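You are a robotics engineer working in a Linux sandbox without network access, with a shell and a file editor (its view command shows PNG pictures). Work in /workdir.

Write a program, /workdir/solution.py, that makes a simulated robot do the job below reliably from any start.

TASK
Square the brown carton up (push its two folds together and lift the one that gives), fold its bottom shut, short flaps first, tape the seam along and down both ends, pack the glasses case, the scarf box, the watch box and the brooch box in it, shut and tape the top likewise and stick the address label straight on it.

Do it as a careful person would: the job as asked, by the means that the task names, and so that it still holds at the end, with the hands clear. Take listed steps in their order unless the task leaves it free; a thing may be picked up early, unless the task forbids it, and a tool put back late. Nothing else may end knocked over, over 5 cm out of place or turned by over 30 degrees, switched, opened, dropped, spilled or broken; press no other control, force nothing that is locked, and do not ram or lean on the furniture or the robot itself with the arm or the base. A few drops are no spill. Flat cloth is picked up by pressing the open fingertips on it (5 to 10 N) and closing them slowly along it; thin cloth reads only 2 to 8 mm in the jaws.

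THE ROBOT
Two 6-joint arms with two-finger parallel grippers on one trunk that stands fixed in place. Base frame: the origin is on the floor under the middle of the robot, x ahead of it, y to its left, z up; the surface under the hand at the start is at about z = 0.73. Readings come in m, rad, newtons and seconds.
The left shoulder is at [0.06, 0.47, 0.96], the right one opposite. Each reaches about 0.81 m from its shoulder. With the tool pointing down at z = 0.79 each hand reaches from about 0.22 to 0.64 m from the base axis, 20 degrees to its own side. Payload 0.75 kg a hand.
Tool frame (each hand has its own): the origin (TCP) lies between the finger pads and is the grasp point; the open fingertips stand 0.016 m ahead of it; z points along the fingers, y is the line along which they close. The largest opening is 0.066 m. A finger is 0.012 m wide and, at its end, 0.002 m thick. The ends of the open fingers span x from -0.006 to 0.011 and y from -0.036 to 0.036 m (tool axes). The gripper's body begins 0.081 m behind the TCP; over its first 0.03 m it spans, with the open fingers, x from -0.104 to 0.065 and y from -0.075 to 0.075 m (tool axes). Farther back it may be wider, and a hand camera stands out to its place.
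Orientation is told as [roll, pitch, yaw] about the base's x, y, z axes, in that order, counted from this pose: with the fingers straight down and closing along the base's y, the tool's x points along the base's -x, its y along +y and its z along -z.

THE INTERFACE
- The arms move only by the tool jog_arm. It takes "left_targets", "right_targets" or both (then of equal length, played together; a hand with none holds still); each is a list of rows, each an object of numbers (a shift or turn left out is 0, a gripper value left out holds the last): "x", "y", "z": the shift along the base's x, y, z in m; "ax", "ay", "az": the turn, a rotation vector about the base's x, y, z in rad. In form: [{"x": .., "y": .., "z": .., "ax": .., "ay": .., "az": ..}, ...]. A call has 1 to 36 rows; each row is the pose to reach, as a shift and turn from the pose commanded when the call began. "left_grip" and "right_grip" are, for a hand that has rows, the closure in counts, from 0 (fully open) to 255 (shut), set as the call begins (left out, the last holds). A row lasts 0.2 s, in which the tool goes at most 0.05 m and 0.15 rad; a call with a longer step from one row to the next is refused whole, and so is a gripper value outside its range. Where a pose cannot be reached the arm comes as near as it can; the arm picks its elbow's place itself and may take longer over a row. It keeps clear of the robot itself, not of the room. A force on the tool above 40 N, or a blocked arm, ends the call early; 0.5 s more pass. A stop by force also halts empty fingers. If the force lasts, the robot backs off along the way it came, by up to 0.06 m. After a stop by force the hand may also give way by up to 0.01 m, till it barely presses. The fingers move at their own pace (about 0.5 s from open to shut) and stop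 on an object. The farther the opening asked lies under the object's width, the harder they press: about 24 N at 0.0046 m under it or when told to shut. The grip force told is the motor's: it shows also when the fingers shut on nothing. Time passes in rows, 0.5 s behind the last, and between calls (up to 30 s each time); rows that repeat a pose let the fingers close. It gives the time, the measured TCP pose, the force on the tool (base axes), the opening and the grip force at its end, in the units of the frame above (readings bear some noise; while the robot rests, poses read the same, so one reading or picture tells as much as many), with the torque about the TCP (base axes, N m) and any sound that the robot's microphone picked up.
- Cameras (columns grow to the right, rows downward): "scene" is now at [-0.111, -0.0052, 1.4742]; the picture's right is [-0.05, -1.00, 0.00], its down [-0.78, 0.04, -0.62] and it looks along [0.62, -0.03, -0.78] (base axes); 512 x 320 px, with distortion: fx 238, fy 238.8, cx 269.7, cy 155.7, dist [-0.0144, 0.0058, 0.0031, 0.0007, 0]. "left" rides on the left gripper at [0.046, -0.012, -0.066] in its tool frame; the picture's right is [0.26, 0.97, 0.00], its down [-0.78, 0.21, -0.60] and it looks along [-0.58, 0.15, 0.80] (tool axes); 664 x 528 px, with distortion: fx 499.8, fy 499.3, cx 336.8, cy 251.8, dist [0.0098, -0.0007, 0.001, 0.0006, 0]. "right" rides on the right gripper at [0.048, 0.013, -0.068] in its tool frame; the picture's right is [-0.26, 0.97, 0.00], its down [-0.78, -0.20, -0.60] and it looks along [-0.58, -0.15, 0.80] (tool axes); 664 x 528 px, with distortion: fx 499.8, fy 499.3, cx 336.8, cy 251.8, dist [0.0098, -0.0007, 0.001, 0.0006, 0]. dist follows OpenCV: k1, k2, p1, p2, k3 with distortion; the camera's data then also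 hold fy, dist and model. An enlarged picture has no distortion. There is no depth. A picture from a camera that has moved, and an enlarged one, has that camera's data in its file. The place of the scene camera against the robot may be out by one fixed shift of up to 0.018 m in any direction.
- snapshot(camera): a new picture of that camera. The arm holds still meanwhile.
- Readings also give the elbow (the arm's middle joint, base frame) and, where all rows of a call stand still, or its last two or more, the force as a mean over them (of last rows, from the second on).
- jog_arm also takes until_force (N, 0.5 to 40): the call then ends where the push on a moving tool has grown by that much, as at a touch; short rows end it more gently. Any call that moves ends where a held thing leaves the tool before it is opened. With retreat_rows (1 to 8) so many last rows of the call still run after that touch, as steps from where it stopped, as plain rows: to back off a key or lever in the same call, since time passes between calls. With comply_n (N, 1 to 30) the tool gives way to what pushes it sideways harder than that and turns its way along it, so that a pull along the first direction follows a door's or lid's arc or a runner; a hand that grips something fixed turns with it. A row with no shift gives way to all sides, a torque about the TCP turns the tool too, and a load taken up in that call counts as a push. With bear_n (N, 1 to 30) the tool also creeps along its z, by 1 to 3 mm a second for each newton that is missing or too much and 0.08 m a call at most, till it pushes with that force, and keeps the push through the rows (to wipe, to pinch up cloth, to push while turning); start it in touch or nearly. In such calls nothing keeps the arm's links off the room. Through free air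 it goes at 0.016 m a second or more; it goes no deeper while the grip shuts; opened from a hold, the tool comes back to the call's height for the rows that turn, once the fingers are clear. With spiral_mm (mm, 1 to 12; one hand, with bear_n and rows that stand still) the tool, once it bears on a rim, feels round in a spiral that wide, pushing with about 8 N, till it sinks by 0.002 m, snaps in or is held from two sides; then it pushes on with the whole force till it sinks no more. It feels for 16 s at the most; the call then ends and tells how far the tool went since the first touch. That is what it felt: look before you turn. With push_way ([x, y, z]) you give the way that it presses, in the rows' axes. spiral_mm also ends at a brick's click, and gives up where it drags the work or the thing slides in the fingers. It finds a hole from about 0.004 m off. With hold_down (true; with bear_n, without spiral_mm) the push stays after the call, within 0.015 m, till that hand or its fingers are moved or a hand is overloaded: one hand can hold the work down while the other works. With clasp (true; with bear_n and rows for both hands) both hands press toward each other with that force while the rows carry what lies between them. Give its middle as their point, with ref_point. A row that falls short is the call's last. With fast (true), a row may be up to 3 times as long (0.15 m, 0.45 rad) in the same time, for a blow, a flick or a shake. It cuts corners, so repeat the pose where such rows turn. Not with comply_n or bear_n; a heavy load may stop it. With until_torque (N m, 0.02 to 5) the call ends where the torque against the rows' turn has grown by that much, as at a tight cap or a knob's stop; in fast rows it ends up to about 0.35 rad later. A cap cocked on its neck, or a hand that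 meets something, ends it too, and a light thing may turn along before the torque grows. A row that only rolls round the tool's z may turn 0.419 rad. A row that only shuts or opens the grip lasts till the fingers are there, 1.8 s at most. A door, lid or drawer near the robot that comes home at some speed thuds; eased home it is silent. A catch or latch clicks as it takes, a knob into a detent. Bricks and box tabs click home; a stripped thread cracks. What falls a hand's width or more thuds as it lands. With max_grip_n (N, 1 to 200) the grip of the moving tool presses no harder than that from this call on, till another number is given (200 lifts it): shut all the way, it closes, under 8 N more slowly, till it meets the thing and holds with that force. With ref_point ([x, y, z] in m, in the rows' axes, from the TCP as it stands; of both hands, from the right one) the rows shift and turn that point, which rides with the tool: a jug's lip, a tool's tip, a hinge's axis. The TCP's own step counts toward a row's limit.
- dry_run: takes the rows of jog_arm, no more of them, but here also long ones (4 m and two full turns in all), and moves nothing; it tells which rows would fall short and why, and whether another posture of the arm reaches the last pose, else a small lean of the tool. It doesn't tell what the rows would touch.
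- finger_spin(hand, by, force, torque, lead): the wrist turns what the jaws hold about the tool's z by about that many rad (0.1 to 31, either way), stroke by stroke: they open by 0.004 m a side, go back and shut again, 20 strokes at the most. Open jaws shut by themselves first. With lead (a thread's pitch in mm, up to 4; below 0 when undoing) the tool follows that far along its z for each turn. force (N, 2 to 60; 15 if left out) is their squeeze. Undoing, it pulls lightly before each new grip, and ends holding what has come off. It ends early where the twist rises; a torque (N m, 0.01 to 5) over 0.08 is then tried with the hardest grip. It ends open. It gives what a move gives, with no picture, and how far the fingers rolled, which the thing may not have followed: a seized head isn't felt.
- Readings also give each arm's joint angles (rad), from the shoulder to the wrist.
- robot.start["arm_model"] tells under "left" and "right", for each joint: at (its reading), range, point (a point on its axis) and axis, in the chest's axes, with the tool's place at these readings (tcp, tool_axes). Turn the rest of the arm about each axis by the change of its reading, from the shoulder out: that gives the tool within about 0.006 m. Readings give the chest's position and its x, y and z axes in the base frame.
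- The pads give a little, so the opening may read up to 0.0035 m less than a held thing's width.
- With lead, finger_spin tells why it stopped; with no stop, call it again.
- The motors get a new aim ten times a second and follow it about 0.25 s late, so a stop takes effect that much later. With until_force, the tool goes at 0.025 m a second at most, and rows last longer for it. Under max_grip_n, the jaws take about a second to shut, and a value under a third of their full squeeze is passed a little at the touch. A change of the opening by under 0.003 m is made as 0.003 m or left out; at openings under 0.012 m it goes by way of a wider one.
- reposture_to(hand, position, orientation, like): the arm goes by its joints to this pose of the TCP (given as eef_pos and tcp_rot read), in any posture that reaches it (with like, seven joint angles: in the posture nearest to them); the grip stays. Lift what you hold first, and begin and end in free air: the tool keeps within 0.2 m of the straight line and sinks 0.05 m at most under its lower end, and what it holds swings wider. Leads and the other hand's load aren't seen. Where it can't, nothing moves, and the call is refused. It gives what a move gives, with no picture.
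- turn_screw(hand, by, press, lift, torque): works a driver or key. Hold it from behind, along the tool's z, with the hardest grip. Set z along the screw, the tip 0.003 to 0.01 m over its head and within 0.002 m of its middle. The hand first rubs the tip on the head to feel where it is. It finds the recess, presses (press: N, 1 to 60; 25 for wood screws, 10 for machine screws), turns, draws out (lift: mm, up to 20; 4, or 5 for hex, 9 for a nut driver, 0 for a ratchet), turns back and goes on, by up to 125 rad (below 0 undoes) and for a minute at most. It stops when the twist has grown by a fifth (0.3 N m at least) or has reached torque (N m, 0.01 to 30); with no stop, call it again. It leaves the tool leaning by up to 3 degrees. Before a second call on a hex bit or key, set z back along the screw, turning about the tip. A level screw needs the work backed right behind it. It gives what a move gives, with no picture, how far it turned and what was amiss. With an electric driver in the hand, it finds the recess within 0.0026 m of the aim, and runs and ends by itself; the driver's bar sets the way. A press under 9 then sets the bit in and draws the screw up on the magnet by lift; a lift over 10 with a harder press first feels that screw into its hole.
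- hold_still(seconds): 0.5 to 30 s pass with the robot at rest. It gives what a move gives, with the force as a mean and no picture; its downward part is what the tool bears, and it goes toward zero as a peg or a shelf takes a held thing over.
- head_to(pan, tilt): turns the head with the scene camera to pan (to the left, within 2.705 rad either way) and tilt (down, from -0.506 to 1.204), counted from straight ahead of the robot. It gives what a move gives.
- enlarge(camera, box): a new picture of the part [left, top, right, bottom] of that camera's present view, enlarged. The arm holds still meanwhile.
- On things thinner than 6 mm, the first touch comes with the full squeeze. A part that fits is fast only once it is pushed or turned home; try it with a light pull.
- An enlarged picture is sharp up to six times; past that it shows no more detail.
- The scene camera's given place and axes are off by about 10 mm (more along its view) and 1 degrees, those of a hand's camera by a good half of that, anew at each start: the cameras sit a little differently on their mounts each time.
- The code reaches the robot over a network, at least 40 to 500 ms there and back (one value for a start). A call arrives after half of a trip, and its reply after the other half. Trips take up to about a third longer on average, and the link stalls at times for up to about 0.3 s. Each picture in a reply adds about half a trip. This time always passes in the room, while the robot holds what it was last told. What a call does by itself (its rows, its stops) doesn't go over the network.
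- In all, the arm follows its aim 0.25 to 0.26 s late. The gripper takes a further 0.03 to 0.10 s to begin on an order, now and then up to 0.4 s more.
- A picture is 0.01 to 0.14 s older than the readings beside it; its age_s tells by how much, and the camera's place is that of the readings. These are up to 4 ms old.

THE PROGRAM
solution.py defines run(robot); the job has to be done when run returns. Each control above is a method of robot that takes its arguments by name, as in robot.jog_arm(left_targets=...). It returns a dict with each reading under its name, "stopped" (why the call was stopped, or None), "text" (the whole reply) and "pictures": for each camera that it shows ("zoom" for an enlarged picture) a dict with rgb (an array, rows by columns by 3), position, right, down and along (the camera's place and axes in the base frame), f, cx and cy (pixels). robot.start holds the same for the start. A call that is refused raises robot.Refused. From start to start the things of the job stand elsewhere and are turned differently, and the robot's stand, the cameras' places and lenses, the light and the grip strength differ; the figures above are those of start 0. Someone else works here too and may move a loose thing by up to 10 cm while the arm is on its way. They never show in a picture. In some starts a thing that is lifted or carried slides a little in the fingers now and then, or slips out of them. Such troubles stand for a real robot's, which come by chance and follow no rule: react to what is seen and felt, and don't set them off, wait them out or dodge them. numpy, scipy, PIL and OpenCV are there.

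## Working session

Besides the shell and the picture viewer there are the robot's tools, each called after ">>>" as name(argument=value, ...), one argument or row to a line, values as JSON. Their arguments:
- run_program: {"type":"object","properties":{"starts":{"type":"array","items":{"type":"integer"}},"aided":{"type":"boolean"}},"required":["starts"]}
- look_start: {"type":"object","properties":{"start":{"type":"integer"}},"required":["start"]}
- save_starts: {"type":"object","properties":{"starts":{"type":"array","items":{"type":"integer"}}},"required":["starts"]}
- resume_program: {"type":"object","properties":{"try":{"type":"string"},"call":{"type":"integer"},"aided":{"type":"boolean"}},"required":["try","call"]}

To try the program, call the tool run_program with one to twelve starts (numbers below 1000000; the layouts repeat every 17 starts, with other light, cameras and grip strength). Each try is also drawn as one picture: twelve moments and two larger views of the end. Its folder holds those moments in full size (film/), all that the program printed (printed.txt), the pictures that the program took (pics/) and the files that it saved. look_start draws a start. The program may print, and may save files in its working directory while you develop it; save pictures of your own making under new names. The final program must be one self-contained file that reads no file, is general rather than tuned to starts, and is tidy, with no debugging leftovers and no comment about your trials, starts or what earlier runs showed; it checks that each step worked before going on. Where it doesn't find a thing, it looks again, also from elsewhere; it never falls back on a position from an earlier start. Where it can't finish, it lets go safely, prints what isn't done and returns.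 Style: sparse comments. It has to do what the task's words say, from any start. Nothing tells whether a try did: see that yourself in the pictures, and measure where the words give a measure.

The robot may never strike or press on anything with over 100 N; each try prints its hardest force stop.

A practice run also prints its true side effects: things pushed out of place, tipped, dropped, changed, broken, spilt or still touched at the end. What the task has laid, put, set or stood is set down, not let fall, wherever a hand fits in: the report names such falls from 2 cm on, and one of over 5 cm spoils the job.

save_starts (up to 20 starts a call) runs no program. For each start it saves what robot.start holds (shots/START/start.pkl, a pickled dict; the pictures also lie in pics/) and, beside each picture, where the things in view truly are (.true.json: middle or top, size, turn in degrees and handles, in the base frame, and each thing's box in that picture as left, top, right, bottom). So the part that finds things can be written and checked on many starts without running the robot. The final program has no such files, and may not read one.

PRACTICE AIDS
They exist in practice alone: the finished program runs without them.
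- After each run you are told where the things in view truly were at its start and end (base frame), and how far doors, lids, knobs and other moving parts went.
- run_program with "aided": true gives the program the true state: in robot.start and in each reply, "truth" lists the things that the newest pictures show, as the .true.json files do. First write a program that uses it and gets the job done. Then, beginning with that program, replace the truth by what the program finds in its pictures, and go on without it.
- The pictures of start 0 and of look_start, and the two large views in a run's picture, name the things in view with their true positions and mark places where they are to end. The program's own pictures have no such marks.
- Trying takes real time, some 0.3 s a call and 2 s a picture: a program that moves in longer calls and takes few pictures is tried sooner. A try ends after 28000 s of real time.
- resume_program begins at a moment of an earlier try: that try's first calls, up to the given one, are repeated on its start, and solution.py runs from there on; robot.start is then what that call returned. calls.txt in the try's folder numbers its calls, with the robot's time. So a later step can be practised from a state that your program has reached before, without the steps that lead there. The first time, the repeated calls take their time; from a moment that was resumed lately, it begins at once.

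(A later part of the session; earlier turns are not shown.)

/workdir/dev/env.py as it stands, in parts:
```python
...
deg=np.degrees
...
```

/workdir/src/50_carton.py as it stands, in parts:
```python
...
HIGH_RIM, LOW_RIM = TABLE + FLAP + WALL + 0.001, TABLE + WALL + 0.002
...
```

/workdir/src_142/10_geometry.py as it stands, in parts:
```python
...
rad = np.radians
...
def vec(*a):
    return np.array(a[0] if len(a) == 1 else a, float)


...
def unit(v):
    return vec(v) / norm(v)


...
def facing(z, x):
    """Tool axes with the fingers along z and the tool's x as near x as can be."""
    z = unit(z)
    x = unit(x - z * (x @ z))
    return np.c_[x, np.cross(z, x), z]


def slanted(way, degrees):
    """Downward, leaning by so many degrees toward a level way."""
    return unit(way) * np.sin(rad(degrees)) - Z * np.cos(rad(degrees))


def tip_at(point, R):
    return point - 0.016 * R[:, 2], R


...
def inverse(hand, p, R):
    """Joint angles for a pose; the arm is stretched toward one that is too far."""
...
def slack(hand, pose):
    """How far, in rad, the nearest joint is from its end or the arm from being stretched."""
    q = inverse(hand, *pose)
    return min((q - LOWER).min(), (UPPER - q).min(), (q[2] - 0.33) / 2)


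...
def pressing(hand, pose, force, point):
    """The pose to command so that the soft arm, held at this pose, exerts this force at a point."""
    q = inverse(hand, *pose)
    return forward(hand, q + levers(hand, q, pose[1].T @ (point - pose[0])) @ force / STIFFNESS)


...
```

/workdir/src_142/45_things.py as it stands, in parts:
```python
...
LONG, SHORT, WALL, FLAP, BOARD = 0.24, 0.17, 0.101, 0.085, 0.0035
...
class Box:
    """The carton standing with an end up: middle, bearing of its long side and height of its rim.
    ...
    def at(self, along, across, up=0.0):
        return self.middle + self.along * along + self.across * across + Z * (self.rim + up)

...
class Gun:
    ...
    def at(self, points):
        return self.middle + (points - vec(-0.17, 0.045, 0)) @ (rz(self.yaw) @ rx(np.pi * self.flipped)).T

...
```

View /workdir/v/a.png

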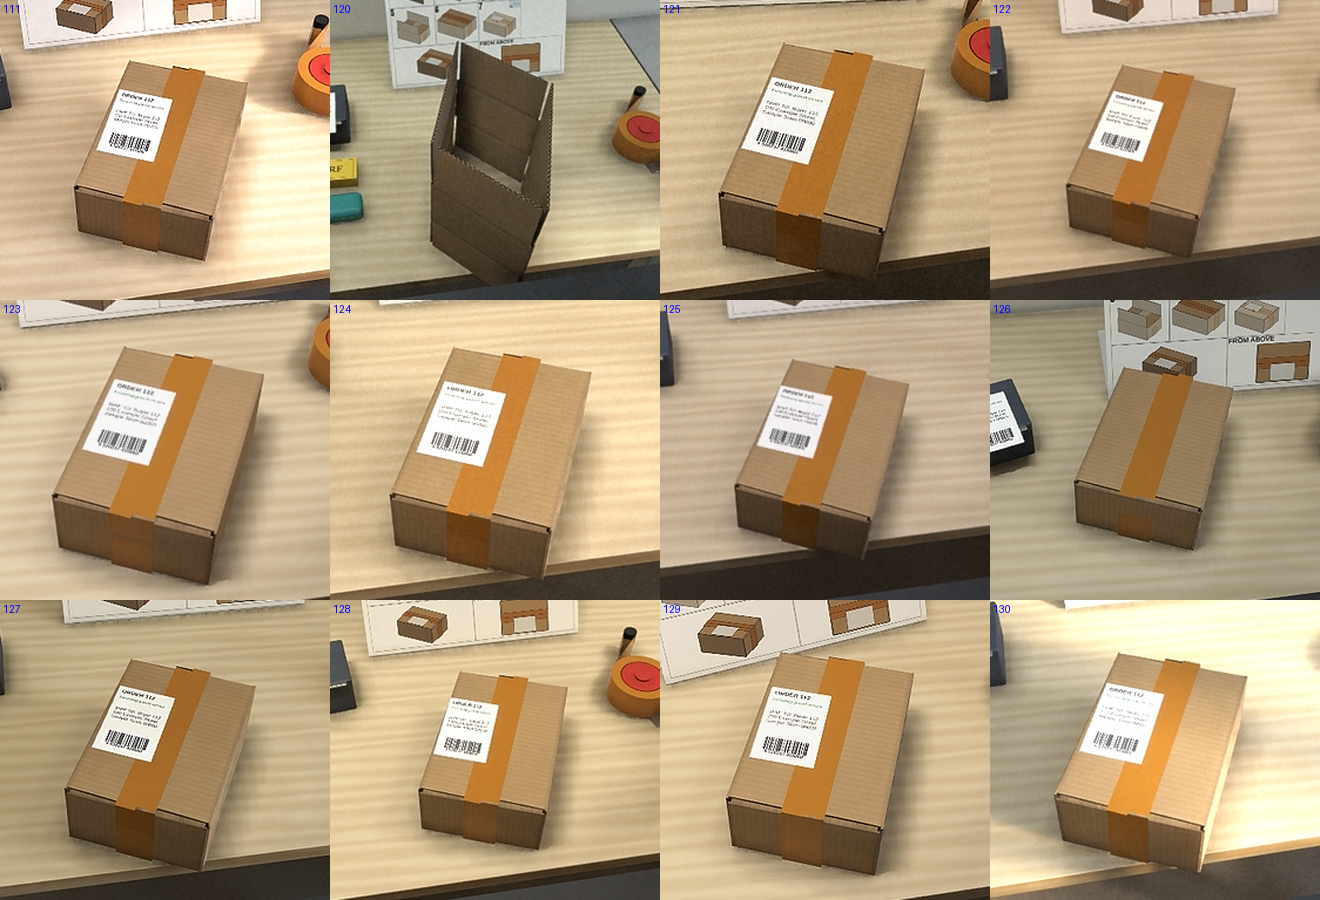

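```bash
cd /workdir && cat dev/env.py | head -40; cat dev/stub.py; cat dev/step.py; sed -n 60,215p src/10_geometry.py
```

```text
"""dev harness: loads src/*.py into this namespace and adds state saving and truth"""
import glob,os,pickle,time,sys
for _f in sorted(glob.glob('/workdir/src/*.py')): exec(compile(open(_f).read(),_f,'exec'))
np.set_printoptions(precision=3,suppress=True,linewidth=170)
deg=np.degrees
class Spy:
    def __init__(s,robot):
        s._r=robot; s.start=robot.start; s.Refused=robot.Refused; s.n=0; s.truth={}; s.fresh={}; s.last=robot.start; s.log=[]; s._take(robot.start)
    def _take(s,r):
        if 'left_eef_pos' in r: s.last=r
        for t in r.get('truth') or []: s.truth[t['name']]=t
        if r.get('truth') and r.get('pictures'): s.fresh={t['name']:t for t in r['truth']}
    def __getattr__(s,k):
        f=getattr(s._r,k)
        def g(**kw):
            s.n+=1
            try: r=f(**kw)
            except s.Refused as e: print(f'   [{s.n}] REFUSED {k}',str(e)[:200]); raise
            s._take(r)
            extra=[l for l in r['text'].split('\n') if l and not l.startswith(('time','left_','right_','chest','head','left joints','right joints','stops so far','hardest'))]
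            if extra and k not in('snapshot','enlarge','head_to'): print(f'   [{s.n}]>>',' | '.join(extra).replace('the force on the tool changed by as much as was asked; the commanded pose now lies on the row\'s line, as far along as the tool got','touch')[:200])
            if r.get('stopped') and 'left_force' in r: print('     F',r['left_force'],r['right_force'],'qL',r['left_joint angles'],'qR',r['right_joint angles'])
            return r
        return g
def _key(r): return vec(r['time'],*r['left_eef_pos'],*r['right_eef_pos'])
def mark(rig,name):
    spy=rig.robot; rig.now=spy.hold_still(seconds=0.5)
    d={k:v for k,v in rig.__dict__.items() if k!='robot'}
    pickle.dump((d,spy.n,spy.truth),open('/workdir/state/%s.pkl'%'_'.join(map(str,_key(rig.now))),'wb')); print(f'MARK {name} call {spy.n} t={rig.now["time"]}')
def begin(robot,cls=None):
    spy=Spy(robot); cls=cls or Rig
    if robot.start['time']==0: return cls(spy)
    me=_key(robot.start); c=[]
    for f in glob.glob('/workdir/state/*.pkl'):
        d=abs(vec([float(x) for x in os.path.basename(f)[:-4].split('_')])-me)
        if d[1:].max()<0.02 and d[0]<30: c.append((round(d[1:].max()*1000+d[0],1),-os.path.getmtime(f),f))
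    d,spy.n,t=pickle.load(open(min(c)[2],'rb')); spy.truth={**t,**spy.truth}; print('resumed, mismatch',min(c)[0])
    rig=cls.__new__(cls); rig.__dict__.update(d); rig.robot=spy; rig.now=robot.start
    rig.rips=getattr(rig,'rips',0); rig.contrast=getattr(rig,'contrast',0.046); rig.home=getattr(rig,'home',None)
    if 'drift' not in d:
import sys,contextlib,traceback
sys.path.insert(0,'/workdir/dev')
def run(robot):
    with open('log.txt','w',buffering=1) as f, contextlib.redirect_stdout(f):
        try:
            import step
            step.run(robot)
        except Exception: print('CRASH',traceback.format_exc()[-900:])
    L=open('log.txt').read().splitlines()
    print(*[l[:250] for l in ([l for l in L if l.startswith('MARK')][-1:]+[l for l in L if l.startswith(('FAILED','CRASH','label '))])],sep='\n')
import job,env,json
from env import *
def run(robot):
    Q=json.load(open('/workdir/dev/queue.json')); skew,lean,extra=Q.pop(0); json.dump(Q,open('/workdir/dev/queue.json','w'))
    rig=begin(robot); rig.verbose=0; rig.showfit=0
    self=Taping(rig,False); self.aside=.002; self.see_rock()
    print('MARK off call',f'{skew}/{lean}/{extra}/g{rig.now["right_grip_force"]}')
    pitches=(12, 20) if self.box.rim > LOW_RIM else (28, 33)
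    pitch, least = [np.interp(rig.now["right_grip_force"], (21, 25), span) for span in (pitches, (2.4, 3.1))]
    least+=extra
    self.lean,self.skew = lean,rad(skew)
    self.come_to((-END - 0.022, 0.012, pitch), (-END - 0.022, -0.01, pitch))
    self.correct(X * 0.005)
    for push in least + vec(0, 0.6, 1.2):
        if push > least:
            self.roll((-END, -0.034, pitch), (-END, -0.01, pitch))
        for depth in (0.01, 0.034):
            self.bear(-END, -depth, pitch, push, 0)
            gshow(self, "wall")
    print('cells')
    R[..., axis, axis] = 1
    R[..., i, i] = R[..., j, j] = np.cos(a)
    R[..., j, i] = np.sin(a)
    R[..., i, j] = -np.sin(a)
    return R


def rx(a):
    return spin(0, a)


def ry(a):
    return spin(1, a)


def rz(a):
    return spin(2, a)


def facing(z, x):
    """Tool axes with the fingers along z and the tool's x as near x as can be."""
    z = unit(z)
    x = unit(x - z * (x @ z))
    return np.c_[x, np.cross(z, x), z]


def slanted(way, degrees):
    """Downward, leaning by so many degrees toward a level way."""
    return unit(way) * np.sin(rad(degrees)) - Z * np.cos(rad(degrees))


def tip_at(point, R):
    return point - 0.016 * R[:, 2], R


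def between(a, b, t):
    return a[0] + (b[0] - a[0]) * t, turn(rotvec(b[1] @ a[1].T) * t) @ a[1]


# Arm kinematics

LOWER = vec(-3.0, -1.8, 0.035, -2.92, 0.15, -2.92)
UPPER = vec(3.0, 1.2217, 3.106, 2.92, 2.199, 2.92)
STIFFNESS = vec(62, 220, 200, 20, 40, 15)
SAG = vec(0, 0.035, 0.03, 0.07, 0.035, 0)
FRICTION = vec(2.4, 0, 4.4, 3.3, 4.3, 3) / 1000
LOAD_FRICTION = vec(0, 0.027, 0.0086, 0, 0, 0)
UPPER_ARM = vec(0.0595, 0, 0.3)


def shoulder(hand):
    return vec(0.06, 0.47 * SIDE[hand], 0.96)


def chain(hand, q):
    """TCP, tool axes, elbow and wrist for one or many sets of joint angles."""
    q, s = np.asarray(q), -SIDE[hand]
    R = rz(s * q[..., 0]) @ ry(q[..., 1])
    elbow = shoulder(hand) + R @ UPPER_ARM
    R = R @ ry(q[..., 2])
    wrist = elbow + 0.3 * R[..., 2]
    R = R @ rz(s * q[..., 3]) @ ry(q[..., 4]) @ rz(s * q[..., 5])
    return wrist + 0.2 * R[..., 2], R, elbow, wrist


def forward(hand, q):
    return chain(hand, q)[:2]


def inverse(hand, p, R):
    """Joint angles for a pose; the arm is stretched toward one that is too far."""
    w = p - 0.2 * R[:, 2] - shoulder(hand)
    link, kink = norm(UPPER_ARM), np.arctan2(UPPER_ARM[0], UPPER_ARM[2])
    bend = np.arccos(np.clip((w @ w - link ** 2 - 0.09) / (0.6 * link), -1, 1))
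    lean = np.arctan2(norm(w[:2]), w[2]) - np.arctan2(0.3 * np.sin(bend), link + 0.3 * np.cos(bend))
    M = (rz(bearing(w)) @ ry(lean + bend)).T @ R
    s = -SIDE[hand]
    return vec(s * bearing(w), lean - kink, bend + kink, s * np.arctan2(M[1, 2], M[0, 2]),
               np.arccos(np.clip(M[2, 2], -1, 1)), s * np.arctan2(M[2, 1], -M[2, 0]))


def slack(hand, pose):
    """How far, in rad, the nearest joint is from its end or the arm from being stretched."""
    q = inverse(hand, *pose)
    return min((q - LOWER).min(), (UPPER - q).min(), (q[2] - 0.33) / 2)


def levers(hand, q, local):
    """How a point on the tool moves with each joint."""
    p, R = forward(hand, q + np.eye(7, 6) * 1e-5)
    points = p + R @ local
    return (points[:6] - points[6]) / 1e-5


def pressing(hand, pose, force, point):
    """The pose to command so that the soft arm, held at this pose, exerts this force at a point."""
    q = inverse(hand, *pose)
    return forward(hand, q + levers(hand, q, pose[1].T @ (point - pose[0])) @ force / STIFFNESS)


# Clearance: the arm is a set of balls, the room a set of upright boxes

HAND_BALLS = vec([(0, s * y, z, r) for s in (-1, 1) for y, z, r in
                  ((0.028, 0.006, 0.012), (0.034, -0.02, 0.018), (0.04, -0.05, 0.026), (0.05, -0.1, 0.03))]
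                 + [(0, 0, -0.1, 0.035), (-0.05, 0, -0.1, 0.03), (-0.08, 0, -0.1, 0.028),
                    (0.046, 0, -0.072, 0.024), (0, 0, -0.15, 0.042), (0, 0, -0.2, 0.042)])


def balls(hand, q, load=()):
    p, R, elbow, wrist = chain(hand, np.atleast_2d(q))
    local = np.vstack([HAND_BALLS, *load])
    t = np.linspace(0, 0.85, 6)[:, None]
    centres = np.concatenate([p[:, None] + np.einsum("nij,kj->nki", R, local[:, :3]),
                              elbow[:, None] + t * (wrist - elbow)[:, None]], 1)
    return centres, np.r_[local[:, 3], np.full(len(t), 0.04)]


def block(centre, yaw, half_x, half_y, top):
    return vec(centre[0], centre[1], yaw, half_x, half_y, top)


def gap_to_blocks(centres, radii, blocks):
    b = vec(blocks)
    d = centres[..., None, :2] - b[:, :2]
    c, s = np.cos(b[:, 2]), np.sin(b[:, 2])
    out = np.stack([abs(d[..., 0] * c + d[..., 1] * s) - b[:, 3], abs(d[..., 1] * c - d[..., 0] * s) - b[:, 4],
                    centres[..., None, 2] - b[:, 5]])
    gap = np.linalg.norm(np.maximum(out, 0), axis=0) + np.minimum(out.max(0), 0)
    return (gap.min(-1) - radii).min(-1)


def hand_points(opening):
    """The hand in finer detail than its balls."""
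    fingers = [(x, s * (opening / 2 + 0.001 + min(0.46 * d, 0.026)), 0.016 - d, 0.001) for d in (0, 0.012, 0.025, 0.04, 0.055, 0.065)
               for x in (-0.41 * d, 0.004, 0.009 + 0.2 * d + 0.007 * (d > 0.06)) for s in (-1, 1)]
    body = [(x, y, -0.082, 0.01) for x in (-0.012, 0.012) for y in np.linspace(-0.066, 0.066, 5)]
    return np.vstack([fingers, body, (0.054, 0, -0.085, 0.02), (-0.05, 0, -0.11, 0.025), (-0.085, 0, -0.105, 0.024), HAND_BALLS[-2:]])


def clearance(hand, pose, blocks, points=hand_points(FULL)):
    centres, radii = balls(hand, inverse(hand, *pose))
    centres = np.vstack([pose[0] + points[:, :3] @ pose[1].T, centres[0, len(HAND_BALLS):]])
    return gap_to_blocks(centres, np.r_[points[:, 3], radii[len(HAND_BALLS):]], blocks)


def gap_between(a, b):
    d = np.linalg.norm(a[0][:, :, None] - b[0][:, None], axis=-1) - a[1][:, None] - b[1]
    return d.min((1, 2))


def joint_line(points, step):
    out = [points[0][None]]
        n = int(abs(b - a).max() / step) + 1
        out.append(a + (b - a) * np.arange(1, n + 1)[:, None] / n)
    return np.vstack(out)
```

```bash
cd /workdir && sed -n 260,430p src/45_things.py; ls; ls dev
```

```text
        found = evidence(rig, view, [name], ["table", "carton", "white"]) - 0.3 * evidence(rig, view, set(ITEMS) - {name}, [])
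        found[bleached(rig, view, name)] = 0.7
        box = rig.things.get("carton")
        if isinstance(box, Box) and ((np.vstack(box.parts()) - view.place) @ view.axes[:, 2]).min() > 0.02:
            found[(outline(view, box.parts()) > 0) & (found < 0)] = 0
    else:
        bright = tint(view.rgb)[..., 2] > rig.table_tint[view.name][2] - 0.25
        found = np.where((evidence(rig, view, ["white"]) > 0) & bright, 1, -1).astype(np.float32)
    size = 2 * int(0.004 * view.focal[0] / (view.place[2] - TABLE)) + 3
    own = (found > 0.3).astype(np.uint8)
    return np.where(cv2.morphologyEx(own, cv2.MORPH_CLOSE, np.ones((size, size), np.uint8)) > own, np.float32(1), found)


def fit_item(view, found, guess, reach=0.005, stay=0.0):
    """The item, how well it fits and how much of it is seen, and by how much its size seems off."""
    def shape(x):
        return guess.moved(x, x[2]).parts(x[3])

    x = fit([(view, found, shape)], (*guess.middle[:2], guess.yaw, 0), (reach, reach, 24 * reach, 0.001), stay=stay)
    return guess.moved(x, x[2]), likeness(view, found, shape(x)), abs(x[3]) * (1 if guess.name in ITEMS else 0.45)


def spot_item(rig, view, name):
    """Finds the best fit among the patches of the item's colour; failing a good one, also for the item on its side."""
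    found, (length, width, height) = item_evidence(rig, view, name), SIZES[name]
    best, score = None, 0.8
    for size in [(length, width, height), (length, height, width)][:1 + (name in ITEMS)]:
        spots = patches(view, found, TABLE + size[2] * (0.7 if name in ITEMS else 1), length * width * 0.3)
        for p in [p for p in spots if p[0] < 0.69 or name not in ITEMS][:6]:
            guess = max((Item(name, p, a, size) for a in np.arange(-8, 8) * np.pi / 16),
                        key=lambda i: (found * outline(view, i.parts())).sum())
            item, (alike, seen), misfit = fit_item(view, found, guess)
            middle = outline(view, [slab(item.middle, item.yaw, 0.02, 0.02, TABLE + size[2], TABLE + size[2])]) > 0
            solid = name != "glasses case" or (middle.any() and found[middle].mean() > 0.7)
            if solid and seen > 0.6 and misfit < 0.003 and alike - 20 * misfit > score:
                best, score = item.moved(item.middle, wrap(item.yaw, np.pi)), alike - 20 * misfit
        if score > 0.91:
            break
        score += 0.03
    return best


def spot_gun(rig, view, guess=None):
    """Fits the gun where it is guessed, or with its hub and handle on two red patches."""
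    layers = [(view, evidence(rig, view, ["red", "tape"]), lambda x: Gun(x, x[2]).parts()),
              (view, evidence(rig, view, ["red"]), lambda x: Gun(x, x[2]).parts(GUN_HUB, GUN_HANDLE))]
    reds = patches(view, layers[1][1], TABLE + 0.045, 0.001)[:4]
    starts = [(*(a + b)[:2] / 2, bearing(a - b) - 0.19) for a in reds for b in reds if 0.08 < norm(a - b) < 0.17]
    for start in ([(*guess.middle[:2], guess.yaw)] if guess else []) + starts:
        x = fit(layers, start, (0.006, 0.006, 0.06))
        if min(min(likeness(v, found, shape(x)) - vec(0.8, 0.3)) for v, found, shape in layers) > 0:
            return Gun(x, x[2])
    return None


def spot_flipped_gun(rig, view):
    """The grey plate hides most of the hub, so the search begins at the handle."""
    def worth(x):
        return sum((found * outline(view, shape(x))).sum() for _, found, shape in layers)

    red = cv2.morphologyEx(evidence(rig, view, ["red"], ["table", "carton", "tape"]), cv2.MORPH_CLOSE, np.ones((5, 5), np.uint8))
    layers = [(view, evidence(rig, view, ["red", "tape"], ["table"]), lambda x: Gun(x, x[2], True).parts()),
              (view, red, lambda x: Gun(x, x[2], True).parts(GUN_HUB * (1, 1, -1), GUN_HANDLE))]
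    starts = [np.r_[(p + heading(a) * 0.07)[:2], a] for p in patches(view, red, TABLE + 0.03, 0.0012)[:4] for a in np.arange(32) * np.pi / 16]
    for start in sorted(starts, key=worth)[:-4:-1]:
        x = fit(layers, start, (0.008, 0.008, 0.1))
        scores = [likeness(view, red, Gun(x, x[2], True).parts(part)) for part in (GUN_HANDLE, GUN_HUB * (1, 1, -1))]
        print("flipped", x, vec(scores).ravel())  #dev
        if (vec(scores) > ((0.85, 0.4), (0.6, 0.08))).all():
            return Gun(x, x[2], True)
    return None


def spot_clutter(rig, view, known):
    """Blocks round whatever else is on the table. What reaches the back in the picture is upright, and stands on its near edge."""
    rest = 1 - cv2.dilate(outline(view, known), np.ones((7, 7), np.uint8))
    bare = evidence(rig, view, ["table", "carton"]) > 0.2
    grid = plane(vec(rig.edge + 0.02, -0.56, TABLE + 0.008), X * 0.004, Y * 0.004, 145, 280)
    taken = (view.sample(grid, (rest * ~bare).astype(np.uint8)) > 0) & view.sees(grid)
    taken = cv2.morphologyEx(taken.astype(np.uint8), cv2.MORPH_OPEN, np.ones((3, 3), np.uint8))
    blocks = {}
    for k, contour in enumerate(cv2.findContours(taken, cv2.RETR_EXTERNAL, cv2.CHAIN_APPROX_NONE)[0]):
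        rows = contour[:, 0, 1]
        tall = rows.max() == len(taken) - 1
        if tall:
            foot = contour[rows < rows.min() + 22]
            contour = np.vstack([foot, foot + np.int32((0, 30))])
        (col, row), (width, depth), angle = cv2.minAreaRect(contour)
        if width * depth > 60:
            blocks[f"clutter {k}"] = block(grid[0, 0] + 0.004 * vec(row, col, 0), -rad(angle), depth * 0.002, width * 0.002,
                                           TABLE + (0.26 if tall else 0.028))
    return blocks


def keep(rig, thing):
    rig.blocks.update(thing.blocks())
    rig.things[thing.name] = thing
    return thing


def find_carton(rig, spot, point, times, free):
    """A carton that is out of square or half hidden fits less well, so each further look asks a little less."""
    demands = itertools.chain([(0.84, 0.3), (0.81, 0.3) if free else (0.74, 0.18), (0.78, 0.3)], itertools.repeat((0.74, 0.25)))
    return keep(rig, rig.search("carton", lambda view: spot(view, next(demands)), point, times, free))


def find_sleeve(rig, point, angles, free=()):
    return find_carton(rig, lambda view, demand: spot_sleeve(rig, view, angles, demand), point, 2.6, free)


def find_box(rig, guess, flaps=(), free=()):
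    return find_carton(rig, lambda view, demand: spot_box(rig, view, guess, list(flaps), demand), guess.at(0, 0, -0.03), 2.4, free)


def find_item(rig, name, point=vec(0.43, 0.13, TABLE), free=()):
    rough = rig.search(name, lambda view: spot_item(rig, view, name), point, 3, free)
    return keep(rig, spot_item(rig, rig.zoom(rough.middle + Z * rough.height, 6), name) or rough)


def find_gun(rig, point=vec(0.45, -0.55, TABLE), free=()):
    return keep(rig, rig.search("tape gun", lambda view: spot_gun(rig, view), point, 3.2, free))


def review_items(rig):
    """Brings the places of the items that still lie on the table up to date, as far as they are in view."""
    view = rig.zoom(vec(0.45, 0.1, TABLE), 2.8)
    for name in set(ITEMS) & set(rig.things):
        keep(rig, spot_item(rig, view, name) or rig.things[name])


def apart(a, b):
    """How far a thing's outline has moved."""
    return norm(a.middle - b.middle) + 0.08 * abs(wrap(a.yaw - b.yaw, np.pi))


def approach(thing, hover, find, within=0.006):
    """Brings the hands over a thing and looks again, until it is still where they are."""
    hover(thing)
    for _ in range(4):
        before, thing = thing, find(thing)
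        hover(thing)
        if apart(before, thing) < within:
            return thing
    raise Failed("the thing does not stay where it is seen")


def take_stock(rig):
    """Calibrates the arms and cameras, and finds everything on the table."""
    views, spots = [], None
    for shift in (0, 0.12):
        views += survey(rig, shift)
        spots = calibrate(rig, views)
        if spots is not None:
            break
    else:
        raise Failed("the cameras do not agree on what they see")
    rig.table_tint = {name: table_tint([v for v in views if v.name == name]) for name in rig.askew}
    view = rig.zoom(vec(0.45, -0.02, TABLE), 1.7)
    rig.contrast = card_contrast(rig, view)
    rig.edge = table_edge(rig, view)
    sleeve = find_sleeve(rig, vec(0.43, -0.22, TABLE), (FLAT, SQUARE), HANDS)
    things = [rig.search(name, lambda v: spot_item(rig, v, name), vec(0.45 if name in ITEMS else 0.68, 0.13, TABLE), 2.8, HANDS)
              for name in SIZES]
    logo = block(sleeve.middle - sleeve.left * SHORT, sleeve.yaw, 0.075, 0.03, TABLE + 0.0135)
    level(rig, views + [view], spots, [logo] + [t.block() for t in things])
    things = [keep(rig, t) for t in things] + [find_sleeve(rig, sleeve.centre, (FLAT, SQUARE), HANDS), find_gun(rig, free=HANDS)]
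    feeder = rig.blocks["feeder"]
    known = [p for t in things for p in t.parts()] + things[-1].parts(GUN_STRIP) + [slab(feeder, feeder[2], 0.125, 0.125, TABLE, feeder[5])]
    rig.blocks.update(spot_clutter(rig, view, known))
    rig.blocks["back"] = block((rig.edge + 1.68, 0), 0, 1, 3, 2)
    del rig.blocks["unseen"]
build.py
data
dev
pics
runs
shots
solution.py
src
src_091
src_115
src_123
src_126
src_129
src_139
src_142
start0
state
v
__pycache__
boxeval.py
cal.py
clip.py
dry.py
edgeterm.py
ends.py
env.py
fit1.py
fit2.py
fitk.py
fric.py
job.py
kin.py
last.sh
lib.py
lines.py
log.sh
mont.py
near.py
optcal.py
orth.py
overview.py
queue.json
reg.py
ripstat.py
s77.py
s77b.py
sc1.py
seq.py
sl1.py
sl2.py
sl3.py
sl4.py
sl5.py
sl6.py
solution_116.py
solution_123.py
solution_126.py
solution_129.py
solution_139.py
solution_142.py
sq.py
step.py
step_full.py
stub.py
t1.py
t10.py
t11.py
t12.py
t13.py
t14.py
t15.py
t16.py
t17.py
t18.py
t19.py
t2.py
t20.py
t21.py
t22.py
t23.py
t3.py
t30.py
t31.py
t32.py
t33.py
t4.py
t40.py
t41.py
t42.py
t43.py
t44.py
t45.py
t46.py
t47.py
t48.py
t49.py
t5.py
t50.py
t6.py
t7.py
t8.py
t9.py
tab.py
tab2.py
tab3.py
tab4.py
tcal.py
vis.py
w.sh
```

```bash
cd /workdir && cat dev/job.py dev/step_full.py; sed -n 40,120p dev/env.py; cat dev/vis.py; ls runs | tail -20; ls runs/142_start120; cat build.py
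```

```text
from env import *
import env,traceback
VERBOSE=0
def run(robot,upto=99,stage=None):
    rig=begin(robot); rig.verbose=VERBOSE; rig.showfit=0; rig.blocks.update(ROOM)
    if stage is not None: rig.stage=stage
    for i,(name,step) in enumerate(env.STEPS[:upto]):
        if i<getattr(rig,'stage',0): continue
        t=time.process_time()
        if not attempt(rig,step): print('FAILED',name); return
        rig.stage=i+1; mark(rig,f'{i}:{name.replace(" ","_")} cpu {time.process_time()-t:.0f}')
import job,env,traceback
from env import *
_follow=Rig.follow
def follow(rig,ways,*a,**k):
    for h,w in ways.items():
        p=min(w,key=lambda p:slack(h,p)); s=slack(h,p)
        if s<0:
            q=inverse(h,*p); over=(norm(p[0]-0.2*p[1][:,2]-shoulder(h))-0.6058)*1000
            print(f'\n   LIMIT {h} {s:.2f} q={q.round(2)} over={over:.0f}',[f'{f.name}:{f.lineno}' for f in traceback.extract_stack() if '/src/' in f.filename and '20_' not in f.filename][-2:])
    return _follow(rig,ways,*a,**k)
Rig.follow=follow
def run(robot):
    job.run(robot)
    if 'drift' not in d:
        rig.drift={h:np.zeros(6) for h in HANDS}; rig.trim={h:np.zeros(6) for h in HANDS}; rig.weight={h:(0.,np.zeros(3)) for h in HANDS}
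    return rig
def say(rig,tag='',hs=HANDS):
    for h in hs:
        p,R=rig.pose(h)
        print(f"[{rig.robot.n}] {tag} {h[0]} p={p} e={((p-rig.aim[h][0])*1000).round()} er={deg(rotvec(R@rig.aim[h][1].T)).round()} F={vec(rig.now[h+'_force']).round()} w={rig.width(h)}".replace(". "," ").replace(".]","]").replace("  "," "))
def cframe(rig):
    """carton centre and axes (to left wall, to back wall, to top) from the newest truth"""
    T={k.replace('brown carton','').strip():v for k,v in rig.robot.fresh.items() if k.startswith('brown carton')}
    M={'':(0,-.0867,0),'back wall':(0,.0867,0),'left wall':(.1218,0,0),'right wall':(-.1218,0,0)}
    a=[];w=[]
    for k,v in M.items():
        if k in T: a.append(v); w.append(T[k]['centre'])
    for s,m in (('front',(0,-.0867,.051)),('back',(0,.0867,.051)),('left',(.1218,0,.047)),('right',(-.1218,0,.047))):
        for e,g in (('top',1),('bottom',-1)):
            k=f'{s} {e} flap'
            if k in T: a.append((m[0],m[1],m[2]*g)); w.append(T[k]['pivot'])
    if len(a)<3: return np.zeros(3),np.eye(3)
    a=vec(a);w=vec(w); R=Rotation.align_vectors(w-w.mean(0),a-a.mean(0))[0].as_matrix()
    return w.mean(0)-R@a.mean(0),R
def cshow(rig,tag=''):
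    c,R=cframe(rig); o=[]; F=rig.robot.fresh
    for n in ('left wall','left bottom','right bottom','front bottom','back bottom','left top','right top','front top','back top'):
        t=F.get('brown carton '+n+('' if 'wall' in n else ' flap'))
        if n=='left wall' and not t: t=F.get('brown carton right wall')
        o.append('%.0f'%t['now'] if t else '?')
    print(f'{tag}:',f'c={c} long={R[:,0].round(2)} up={R[:,2].round(2)}' if o[0]=='?' or abs(float(o[0])-90)<15 else '',f'wall {o[0]} B',*o[1:5],'T',*o[5:]); return c,R
def _note(rig,tag,times=2.2):
    rig.zoom(vec(0.42,-0.17,0.87),times)
    if tag in('touch','lifted','in','dragged'): print(tag,end=' ')
    else: cshow(rig,tag)
    if getattr(rig,'verbose',1): say(rig,'')
    if tag in('touch','lifted','in','out','dragged'):
        h=[h for h in HANDS if norm(rig.aim[h][0]-PARK[h][0])>.05]; say(rig,'',h)
        near=[t for n,t in rig.robot.fresh.items() if n in ITEMS and h and norm(vec(t['centre'])-rig.pose(h[0])[0])<.1]
        if tag in('lifted','in'): print('     ',*[f"{t['name'][:5]} {t['centre']} {t['yaw']} tilt {t['tilt']}" for t in near])
Rig.note=_note
def now(rig,n):
    t=rig.robot.fresh.get('brown carton '+n) or rig.robot.truth.get('brown carton '+n); return t['now']
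def gshow(tp,tag=''):
    rig,box=tp.rig,tp.box
    rig.zoom(box.at(0,0,0.03),2.0)
    g=rig.robot.fresh.get('red tape gun')
    o,G=rig.gun; p,R=rig.pose('right'); B=np.c_[box.along,box.across,Z]; t=''
    if g:
        d=vec(g['centre'])-g['handles'][0]; M=R@slipped(rig.gun,rock=tp.rock)[1]
        def res(x):
            A=M@turn(x); return np.r_[(A@vec(.0934,.017,0)-d)/.0004,(deg(np.arccos(A[2,2]))-g['tilt'])/.3,wrap(bearing(A[:,0])-rad(g['yaw']))*norm(A[:2,0])/.003,x[0]/.2]
        x=least_squares(res,np.zeros(3)).x; A=M@turn(x)
        ro=vec(g['handles'][0])+A@vec(.234,-.032,0); c,C=cframe(rig)
        al=C[:,0]*np.sign(C[:,0]@box.along); up=C[:,2]*np.sign(C[2,2]); T=np.c_[al,np.cross(up,al),up]
        t=f"TRUE {((T.T@(ro-c)-Z*.0505)*1000).round()} err {deg(x).round()} axis {deg(T.T@A[:,2])[::2].round()} box {(c[:2]*1000).round()}"
        if getattr(rig,'handcam',0):
            v=rig.look('right'); rig.hc=getattr(rig,'hc',[])+[(tag,v.rgb,R.T@A,R.T@(ro-p))]; pickle.dump(rig.hc,open('hc.pkl','wb'))
    print(f"   {tag} w{rig.width('right')*1000:.1f} n {(tp.where()*1000).round()} rock {deg(tp.rock):.1f} {t}".replace(". "," ").replace(".]","]"))
def true_feeder(rig):
    l=rig.robot.truth['address label']; a=rad(l['yaw']); f=vec(l['centre'])+heading(a+np.pi/2)*0.026
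    return [block(f,a,.06,.059,.805),block(l['centre'],a,.038,.057,.806)]
def ishow(rig):
    for n in SIZES:
        t=rig.robot.fresh.get(n)
        if t: print('   ',n[:5],t['centre'],t['yaw'],t['tilt'],end=';')
    print()
def lshow(rig,tag,cam='left'):
    p,R=rig.pose(cam); rig.zoom(p+R[:,2]*0.05,5); l=rig.robot.fresh.get('address label')
    print(tag,'tip',p+R[:,2]*.016,'w',rig.width('left'),l and (l['centre'],l['yaw'],l['tilt'],l['foot_top_z']))

_search=Rig.search
def _s(rig,what,spot,point,times,free=()):
    n=[0]
    def sp(v):
        n[0]+=1; r=spot(v)
        if not r: print(f'   [{rig.robot.n}] miss {what} #{n[0]}',getattr(env_last,'v',''))
        return r
    r=_search(rig,what,sp,point,times,free)
    if what=='carton' and getattr(rig,'showfit',1) and not rig.gun: print(f'   fit {r.middle[:2]} {deg(r.yaw):.0f}',r.flaps.round() if hasattr(r,'flaps') else round(deg(r.angle)),env_last.v)
    return r
Rig.search=_s
class env_last: v=''
_likeness=likeness
import sys; sys.path.insert(0,'/workdir/dev')
from env import *
import env
def data(k): return pickle.load(open(f'/workdir/data/{k}.pkl','rb'))
def sheet(ims,cols,w,path='/workdir/v/a.png'):
    ims=[cv2.resize(i,(w,int(i.shape[0]*w/i.shape[1])),interpolation=cv2.INTER_AREA) for i in ims]
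    ims=[i if i.ndim==3 else np.dstack([i]*3) for i in ims]
    h=max(i.shape[0] for i in ims); out=np.zeros((h*-(-len(ims)//cols),w*cols,3),np.uint8)
    for n,i in enumerate(ims): out[n//cols*h:n//cols*h+i.shape[0],n%cols*w:n%cols*w+w]=i
    cv2.imwrite(path,out[...,::-1])
import json
def saved(run,mark=0):
    """rig as saved at the n-th mark of a run (following resumes is up to the caller)"""
    d=sorted(glob.glob(f'/workdir/runs/{run}*'))[0]; L=[l for l in open((glob.glob(d+'/**/log.txt',recursive=True)+[d+'/printed.txt'])[0]) if l.startswith('MARK')][mark]; t=float(L.split('t=')[1])
    k=int(d.split('start')[1])
    f=sorted(glob.glob(f'/workdir/state/{t}_*.pkl'),key=os.path.getmtime)[-1]
    r=Rig.__new__(Rig); r.contrast=0.046; r.__dict__.update(pickle.load(open(f,'rb'))[0]); return r
def pic(rig,run,name):
    d=sorted(glob.glob(f'/workdir/runs/{run}*'))[0]; j=json.load(open(f'{d}/pics/{name}.json')); j['rgb']=cv2.imread(f'{d}/pics/{name}.png')[...,::-1]
    if 'position' not in j: print(j.keys())
    c=name.split('_')[1]; return rig.corrected('scene' if c=='zoom' else c,j)
def overlay(view,found,parts):
    im=view.rgb.copy(); cv2.drawContours(im,cv2.findContours(outline(view,parts),cv2.RETR_LIST,cv2.CHAIN_APPROX_NONE)[0],-1,(0,255,0),1)
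    e=np.dstack([np.uint8(127+127*found)]*3); cv2.drawContours(e,cv2.findContours(outline(view,parts),cv2.RETR_LIST,cv2.CHAIN_APPROX_NONE)[0],-1,(0,255,0),1); return [im,e]
def marks(run):
    d=sorted(glob.glob(f'/workdir/runs/{run}*'))[0]
    return [(l.split()[1],int(l.split('call ')[1].split()[0])) for l in open(d+'/log.txt') if l.startswith('MARK')]
def zoom_before(run,call,back=0):
    """name of the last enlarged picture up to that call (whole runs only)"""
    d=sorted(glob.glob(f'/workdir/runs/{run}*'))[0]
    n=sum(1 for l in open(d+'/calls.txt') if 'enlarge' in l and int(l.split()[0])<=call)
    return os.path.basename(sorted(glob.glob(d+'/pics/*zoom.png'),key=lambda f:int(os.path.basename(f).split('_')[0]))[n-1-back])[:-4]
def bare(run):
    """an uncalibrated rig with the colours of a run that saved no state"""
    r=Rig.__new__(Rig); r.askew={c:np.zeros(6) for c in HANDS+('scene',)}; r.rise=np.zeros(3); r.edge=.2; r.things={}; r.blocks={}; r.contrast=.05
    d=sorted(glob.glob(f'/workdir/runs/{run}*'))[0]
    z=[os.path.basename(f)[:-4] for f in sorted(glob.glob(d+'/pics/*zoom.png'),key=lambda f:int(os.path.basename(f).split('_')[0]))]
    r.table_tint={'scene':table_tint([pic(r,run,n) for n in z[:2]])}
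    v=pic(r,run,z[2]); r.contrast=card_contrast(r,v); r.edge=table_edge(r,v); r.zooms=z; return r
139_start115
139_start116
139_start117
139_start118
139_start119
140_start111
141_start111
142_start111
142_start120
142_start121
142_start122
142_start123
142_start124
142_start125
142_start126
142_start127
142_start128
142_start129
142_start130
143_start120
calls.txt
film
film.png
pics
printed.txt
solution.py
"""Joins src/*.py into solution.py without the practice lines."""
import glob,re,ast,sys
out=[]
for f in sorted(glob.glob('/workdir/src/*.py')):
    for l in open(f).read().splitlines():
        if l.endswith('#dev') or re.match(r'\s*(rig\.note|gshow|lshow|mark|fine)\(',l): continue
        out.append(l)
s='\n'.join(out).rstrip()+'\n'
s=re.sub(r'\n{4,}','\n\n\n',s)
ast.parse(s)
assert not re.search(r'#dev|\.note\(|gshow|lshow|\bmark\(|\bfine\(',s)
open(sys.argv[1] if len(sys.argv)>1 else '/workdir/solution.py','w').write(s); print(len(out),'lines')
```

```bash
cd /workdir && cat > dev/t51.py <<'E'
from env import *
def bs(box,ahead,tilt=50,al=-0.005,ac=0.062,up=0,press=0):
    way = unit(box.along * ahead - box.across)
    point = box.at(al, ac, BOARD + 0.004 + up)
    return pressing("left", tip_at(point, facing(slanted(way, tilt), way)), -Z * press, point)
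for name,rim,yaw,c in (('top',LOW_RIM,-22,(0.42,-0.155)),('bottom',HIGH_RIM,-22,(0.40,-0.16))):
  for d in ((0,0),(0.015,-0.015),(0.03,0),(0.05,-0.02),(0.04,-0.04),(0.08,-0.03)):
    for dyaw in (0,8):
        box=Box(vec(c)+d,rad(yaw+dyaw),rim)
        print(name,d,dyaw,[round(float(min(slack('left',bs(box,a,up=u,press=p)) for u,p in ((0.04,0),(0,9)))),2) for a in (0.3,0.5,0.7,1.0)],
          [round(float(min(slack('left',bs(box,0.3,t,up=u,press=p)) for u,p in ((0.04,0),(0,9)))),2) for t in (40,55,60)], inverse('left',*bs(box,0.3)), deg(np.arccos(-bs(box,0.3,press=9)[1][2,2])).round(1), (bs(box,0.3,press=9)[0]-bs(box,0.3)[0]))
E
cd dev && python t51.py
```

```text
top (0, 0) 0 [0.23, 0.31, 0.31, 0.15] [0.18, 0.24, 0.23] [0.794 0.963 0.958 0.933 0.816 1.745] 46.1 [-0.005  0.011 -0.03 ]
top (0, 0) 8 [0.33, 0.3, 0.16, -0.03] [0.28, 0.33, 0.32] [0.833 0.869 1.145 0.981 0.628 1.774] 46.5 [-0.006  0.01  -0.029]
top (0.015, -0.015) 0 [0.12, 0.22, 0.28, 0.21] [-0.07, 0.14, 0.14] [0.794 1.072 0.74  0.858 0.884 1.858] 45.8 [-0.004  0.011 -0.033]
top (0.015, -0.015) 8 [0.24, 0.3, 0.21, -0.04] [0.17, 0.25, 0.25] [0.831 0.953 0.979 0.894 0.679 1.882] 46.2 [-0.006  0.01  -0.031]
top (0.03, 0) 0 [0.12, 0.23, 0.28, 0.22] [-0.07, 0.14, 0.14] [0.758 1.074 0.738 0.867 0.912 1.83 ] 45.8 [-0.004  0.011 -0.032]
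top (0.03, 0) 8 [0.24, 0.31, 0.23, 0.09] [0.18, 0.25, 0.25] [0.793 0.951 0.983 0.909 0.705 1.845] 46.2 [-0.006  0.01  -0.03 ]
top (0.05, -0.02) 0 [-0.15, 0.07, 0.15, 0.21] [-0.11, -0.11, -0.05] [0.759 1.343 0.196 0.742 1.101 2.063] 45.2 [-0.002  0.011 -0.035]
top (0.05, -0.02) 8 [0.09, 0.19, 0.23, 0.04] [-0.11, 0.12, 0.13] [0.793 1.099 0.686 0.79  0.804 2.007] 45.8 [-0.005  0.011 -0.033]
top (0.04, -0.04) 0 [-0.15, -0.0, 0.1, 0.17] [-0.11, -0.18, -0.15] [0.793 1.344 0.196 0.727 1.077 2.092] 45.2 [-0.002  0.011 -0.035]
top (0.04, -0.04) 8 [0.03, 0.14, 0.19, -0.06] [-0.11, 0.08, 0.09] [0.828 1.158 0.569 0.734 0.822 2.098] 45.6 [-0.005  0.011 -0.035]
top (0.08, -0.03) 0 [-0.15, -0.15, -0.12, 0.05] [-0.11, -0.18, -0.2] [0.738 1.345 0.196 0.75  1.114 2.045] 45.2 [-0.002  0.011 -0.035]
top (0.08, -0.03) 8 [-0.15, -0.0, 0.09, 0.05] [-0.11, -0.18, -0.07] [0.769 1.344 0.196 0.672 1.003 2.194] 45.2 [-0.003  0.011 -0.036]
bottom (0, 0) 0 [0.28, 0.36, 0.4, 0.22] [0.12, 0.33, 0.37] [0.826 0.808 0.966 0.825 0.886 1.922] 45.8 [-0.002  0.009 -0.031]
bottom (0, 0) 8 [0.37, 0.4, 0.28, -0.19] [0.25, 0.42, 0.46] [0.867 0.713 1.144 0.81  0.702 2.006] 46.1 [-0.004  0.008 -0.03 ]
bottom (0.015, -0.015) 0 [0.16, 0.27, 0.32, 0.19] [-0.07, 0.23, 0.28] [0.825 0.92  0.755 0.771 0.957 2.01 ] 45.5 [-0.001  0.009 -0.033]
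bottom (0.015, -0.015) 8 [0.29, 0.35, 0.26, -0.17] [0.11, 0.34, 0.38] [0.864 0.801 0.98  0.752 0.758 2.082] 45.8 [-0.004  0.009 -0.032]
bottom (0.03, 0) 0 [0.16, 0.27, 0.33, 0.26] [-0.07, 0.23, 0.28] [0.788 0.917 0.761 0.787 0.981 1.976] 45.5 [-0.001  0.01  -0.033]
bottom (0.03, 0) 8 [0.29, 0.36, 0.34, -0.09] [0.13, 0.34, 0.39] [0.825 0.795 0.991 0.775 0.78  2.038] 45.9 [-0.004  0.009 -0.031]
bottom (0.05, -0.02) 0 [-0.07, 0.09, 0.19, 0.21] [-0.07, -0.07, 0.09] [0.788 1.205 0.196 0.687 1.187 2.187] 45.1 [ 0.001  0.009 -0.035]
bottom (0.05, -0.02) 8 [0.12, 0.23, 0.28, -0.09] [-0.07, 0.21, 0.27] [0.823 0.946 0.704 0.693 0.883 2.16 ] 45.5 [-0.003  0.009 -0.034]
bottom (0.04, -0.04) 0 [-0.07, -0.07, 0.13, 0.13] [-0.07, -0.07, -0.01] [0.823 1.207 0.196 0.671 1.164 2.214] 45.1 [ 0.001  0.009 -0.035]
bottom (0.04, -0.04) 8 [0.03, 0.18, 0.2, -0.16] [-0.07, 0.16, 0.23] [0.859 1.008 0.583 0.643 0.907 2.242] 45.4 [-0.002  0.009 -0.035]
bottom (0.08, -0.03) 0 [-0.07, -0.07, -0.07, 0.06] [-0.07, -0.07, -0.07] [0.765 1.212 0.196 0.7   1.195 2.163] 45.1 [ 0.001  0.009 -0.035]
bottom (0.08, -0.03) 8 [-0.07, -0.05, 0.11, -0.06] [-0.07, -0.07, 0.07] [0.798 1.206 0.196 0.608 1.096 2.316] 45.1 [-0.     0.009 -0.036]
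```

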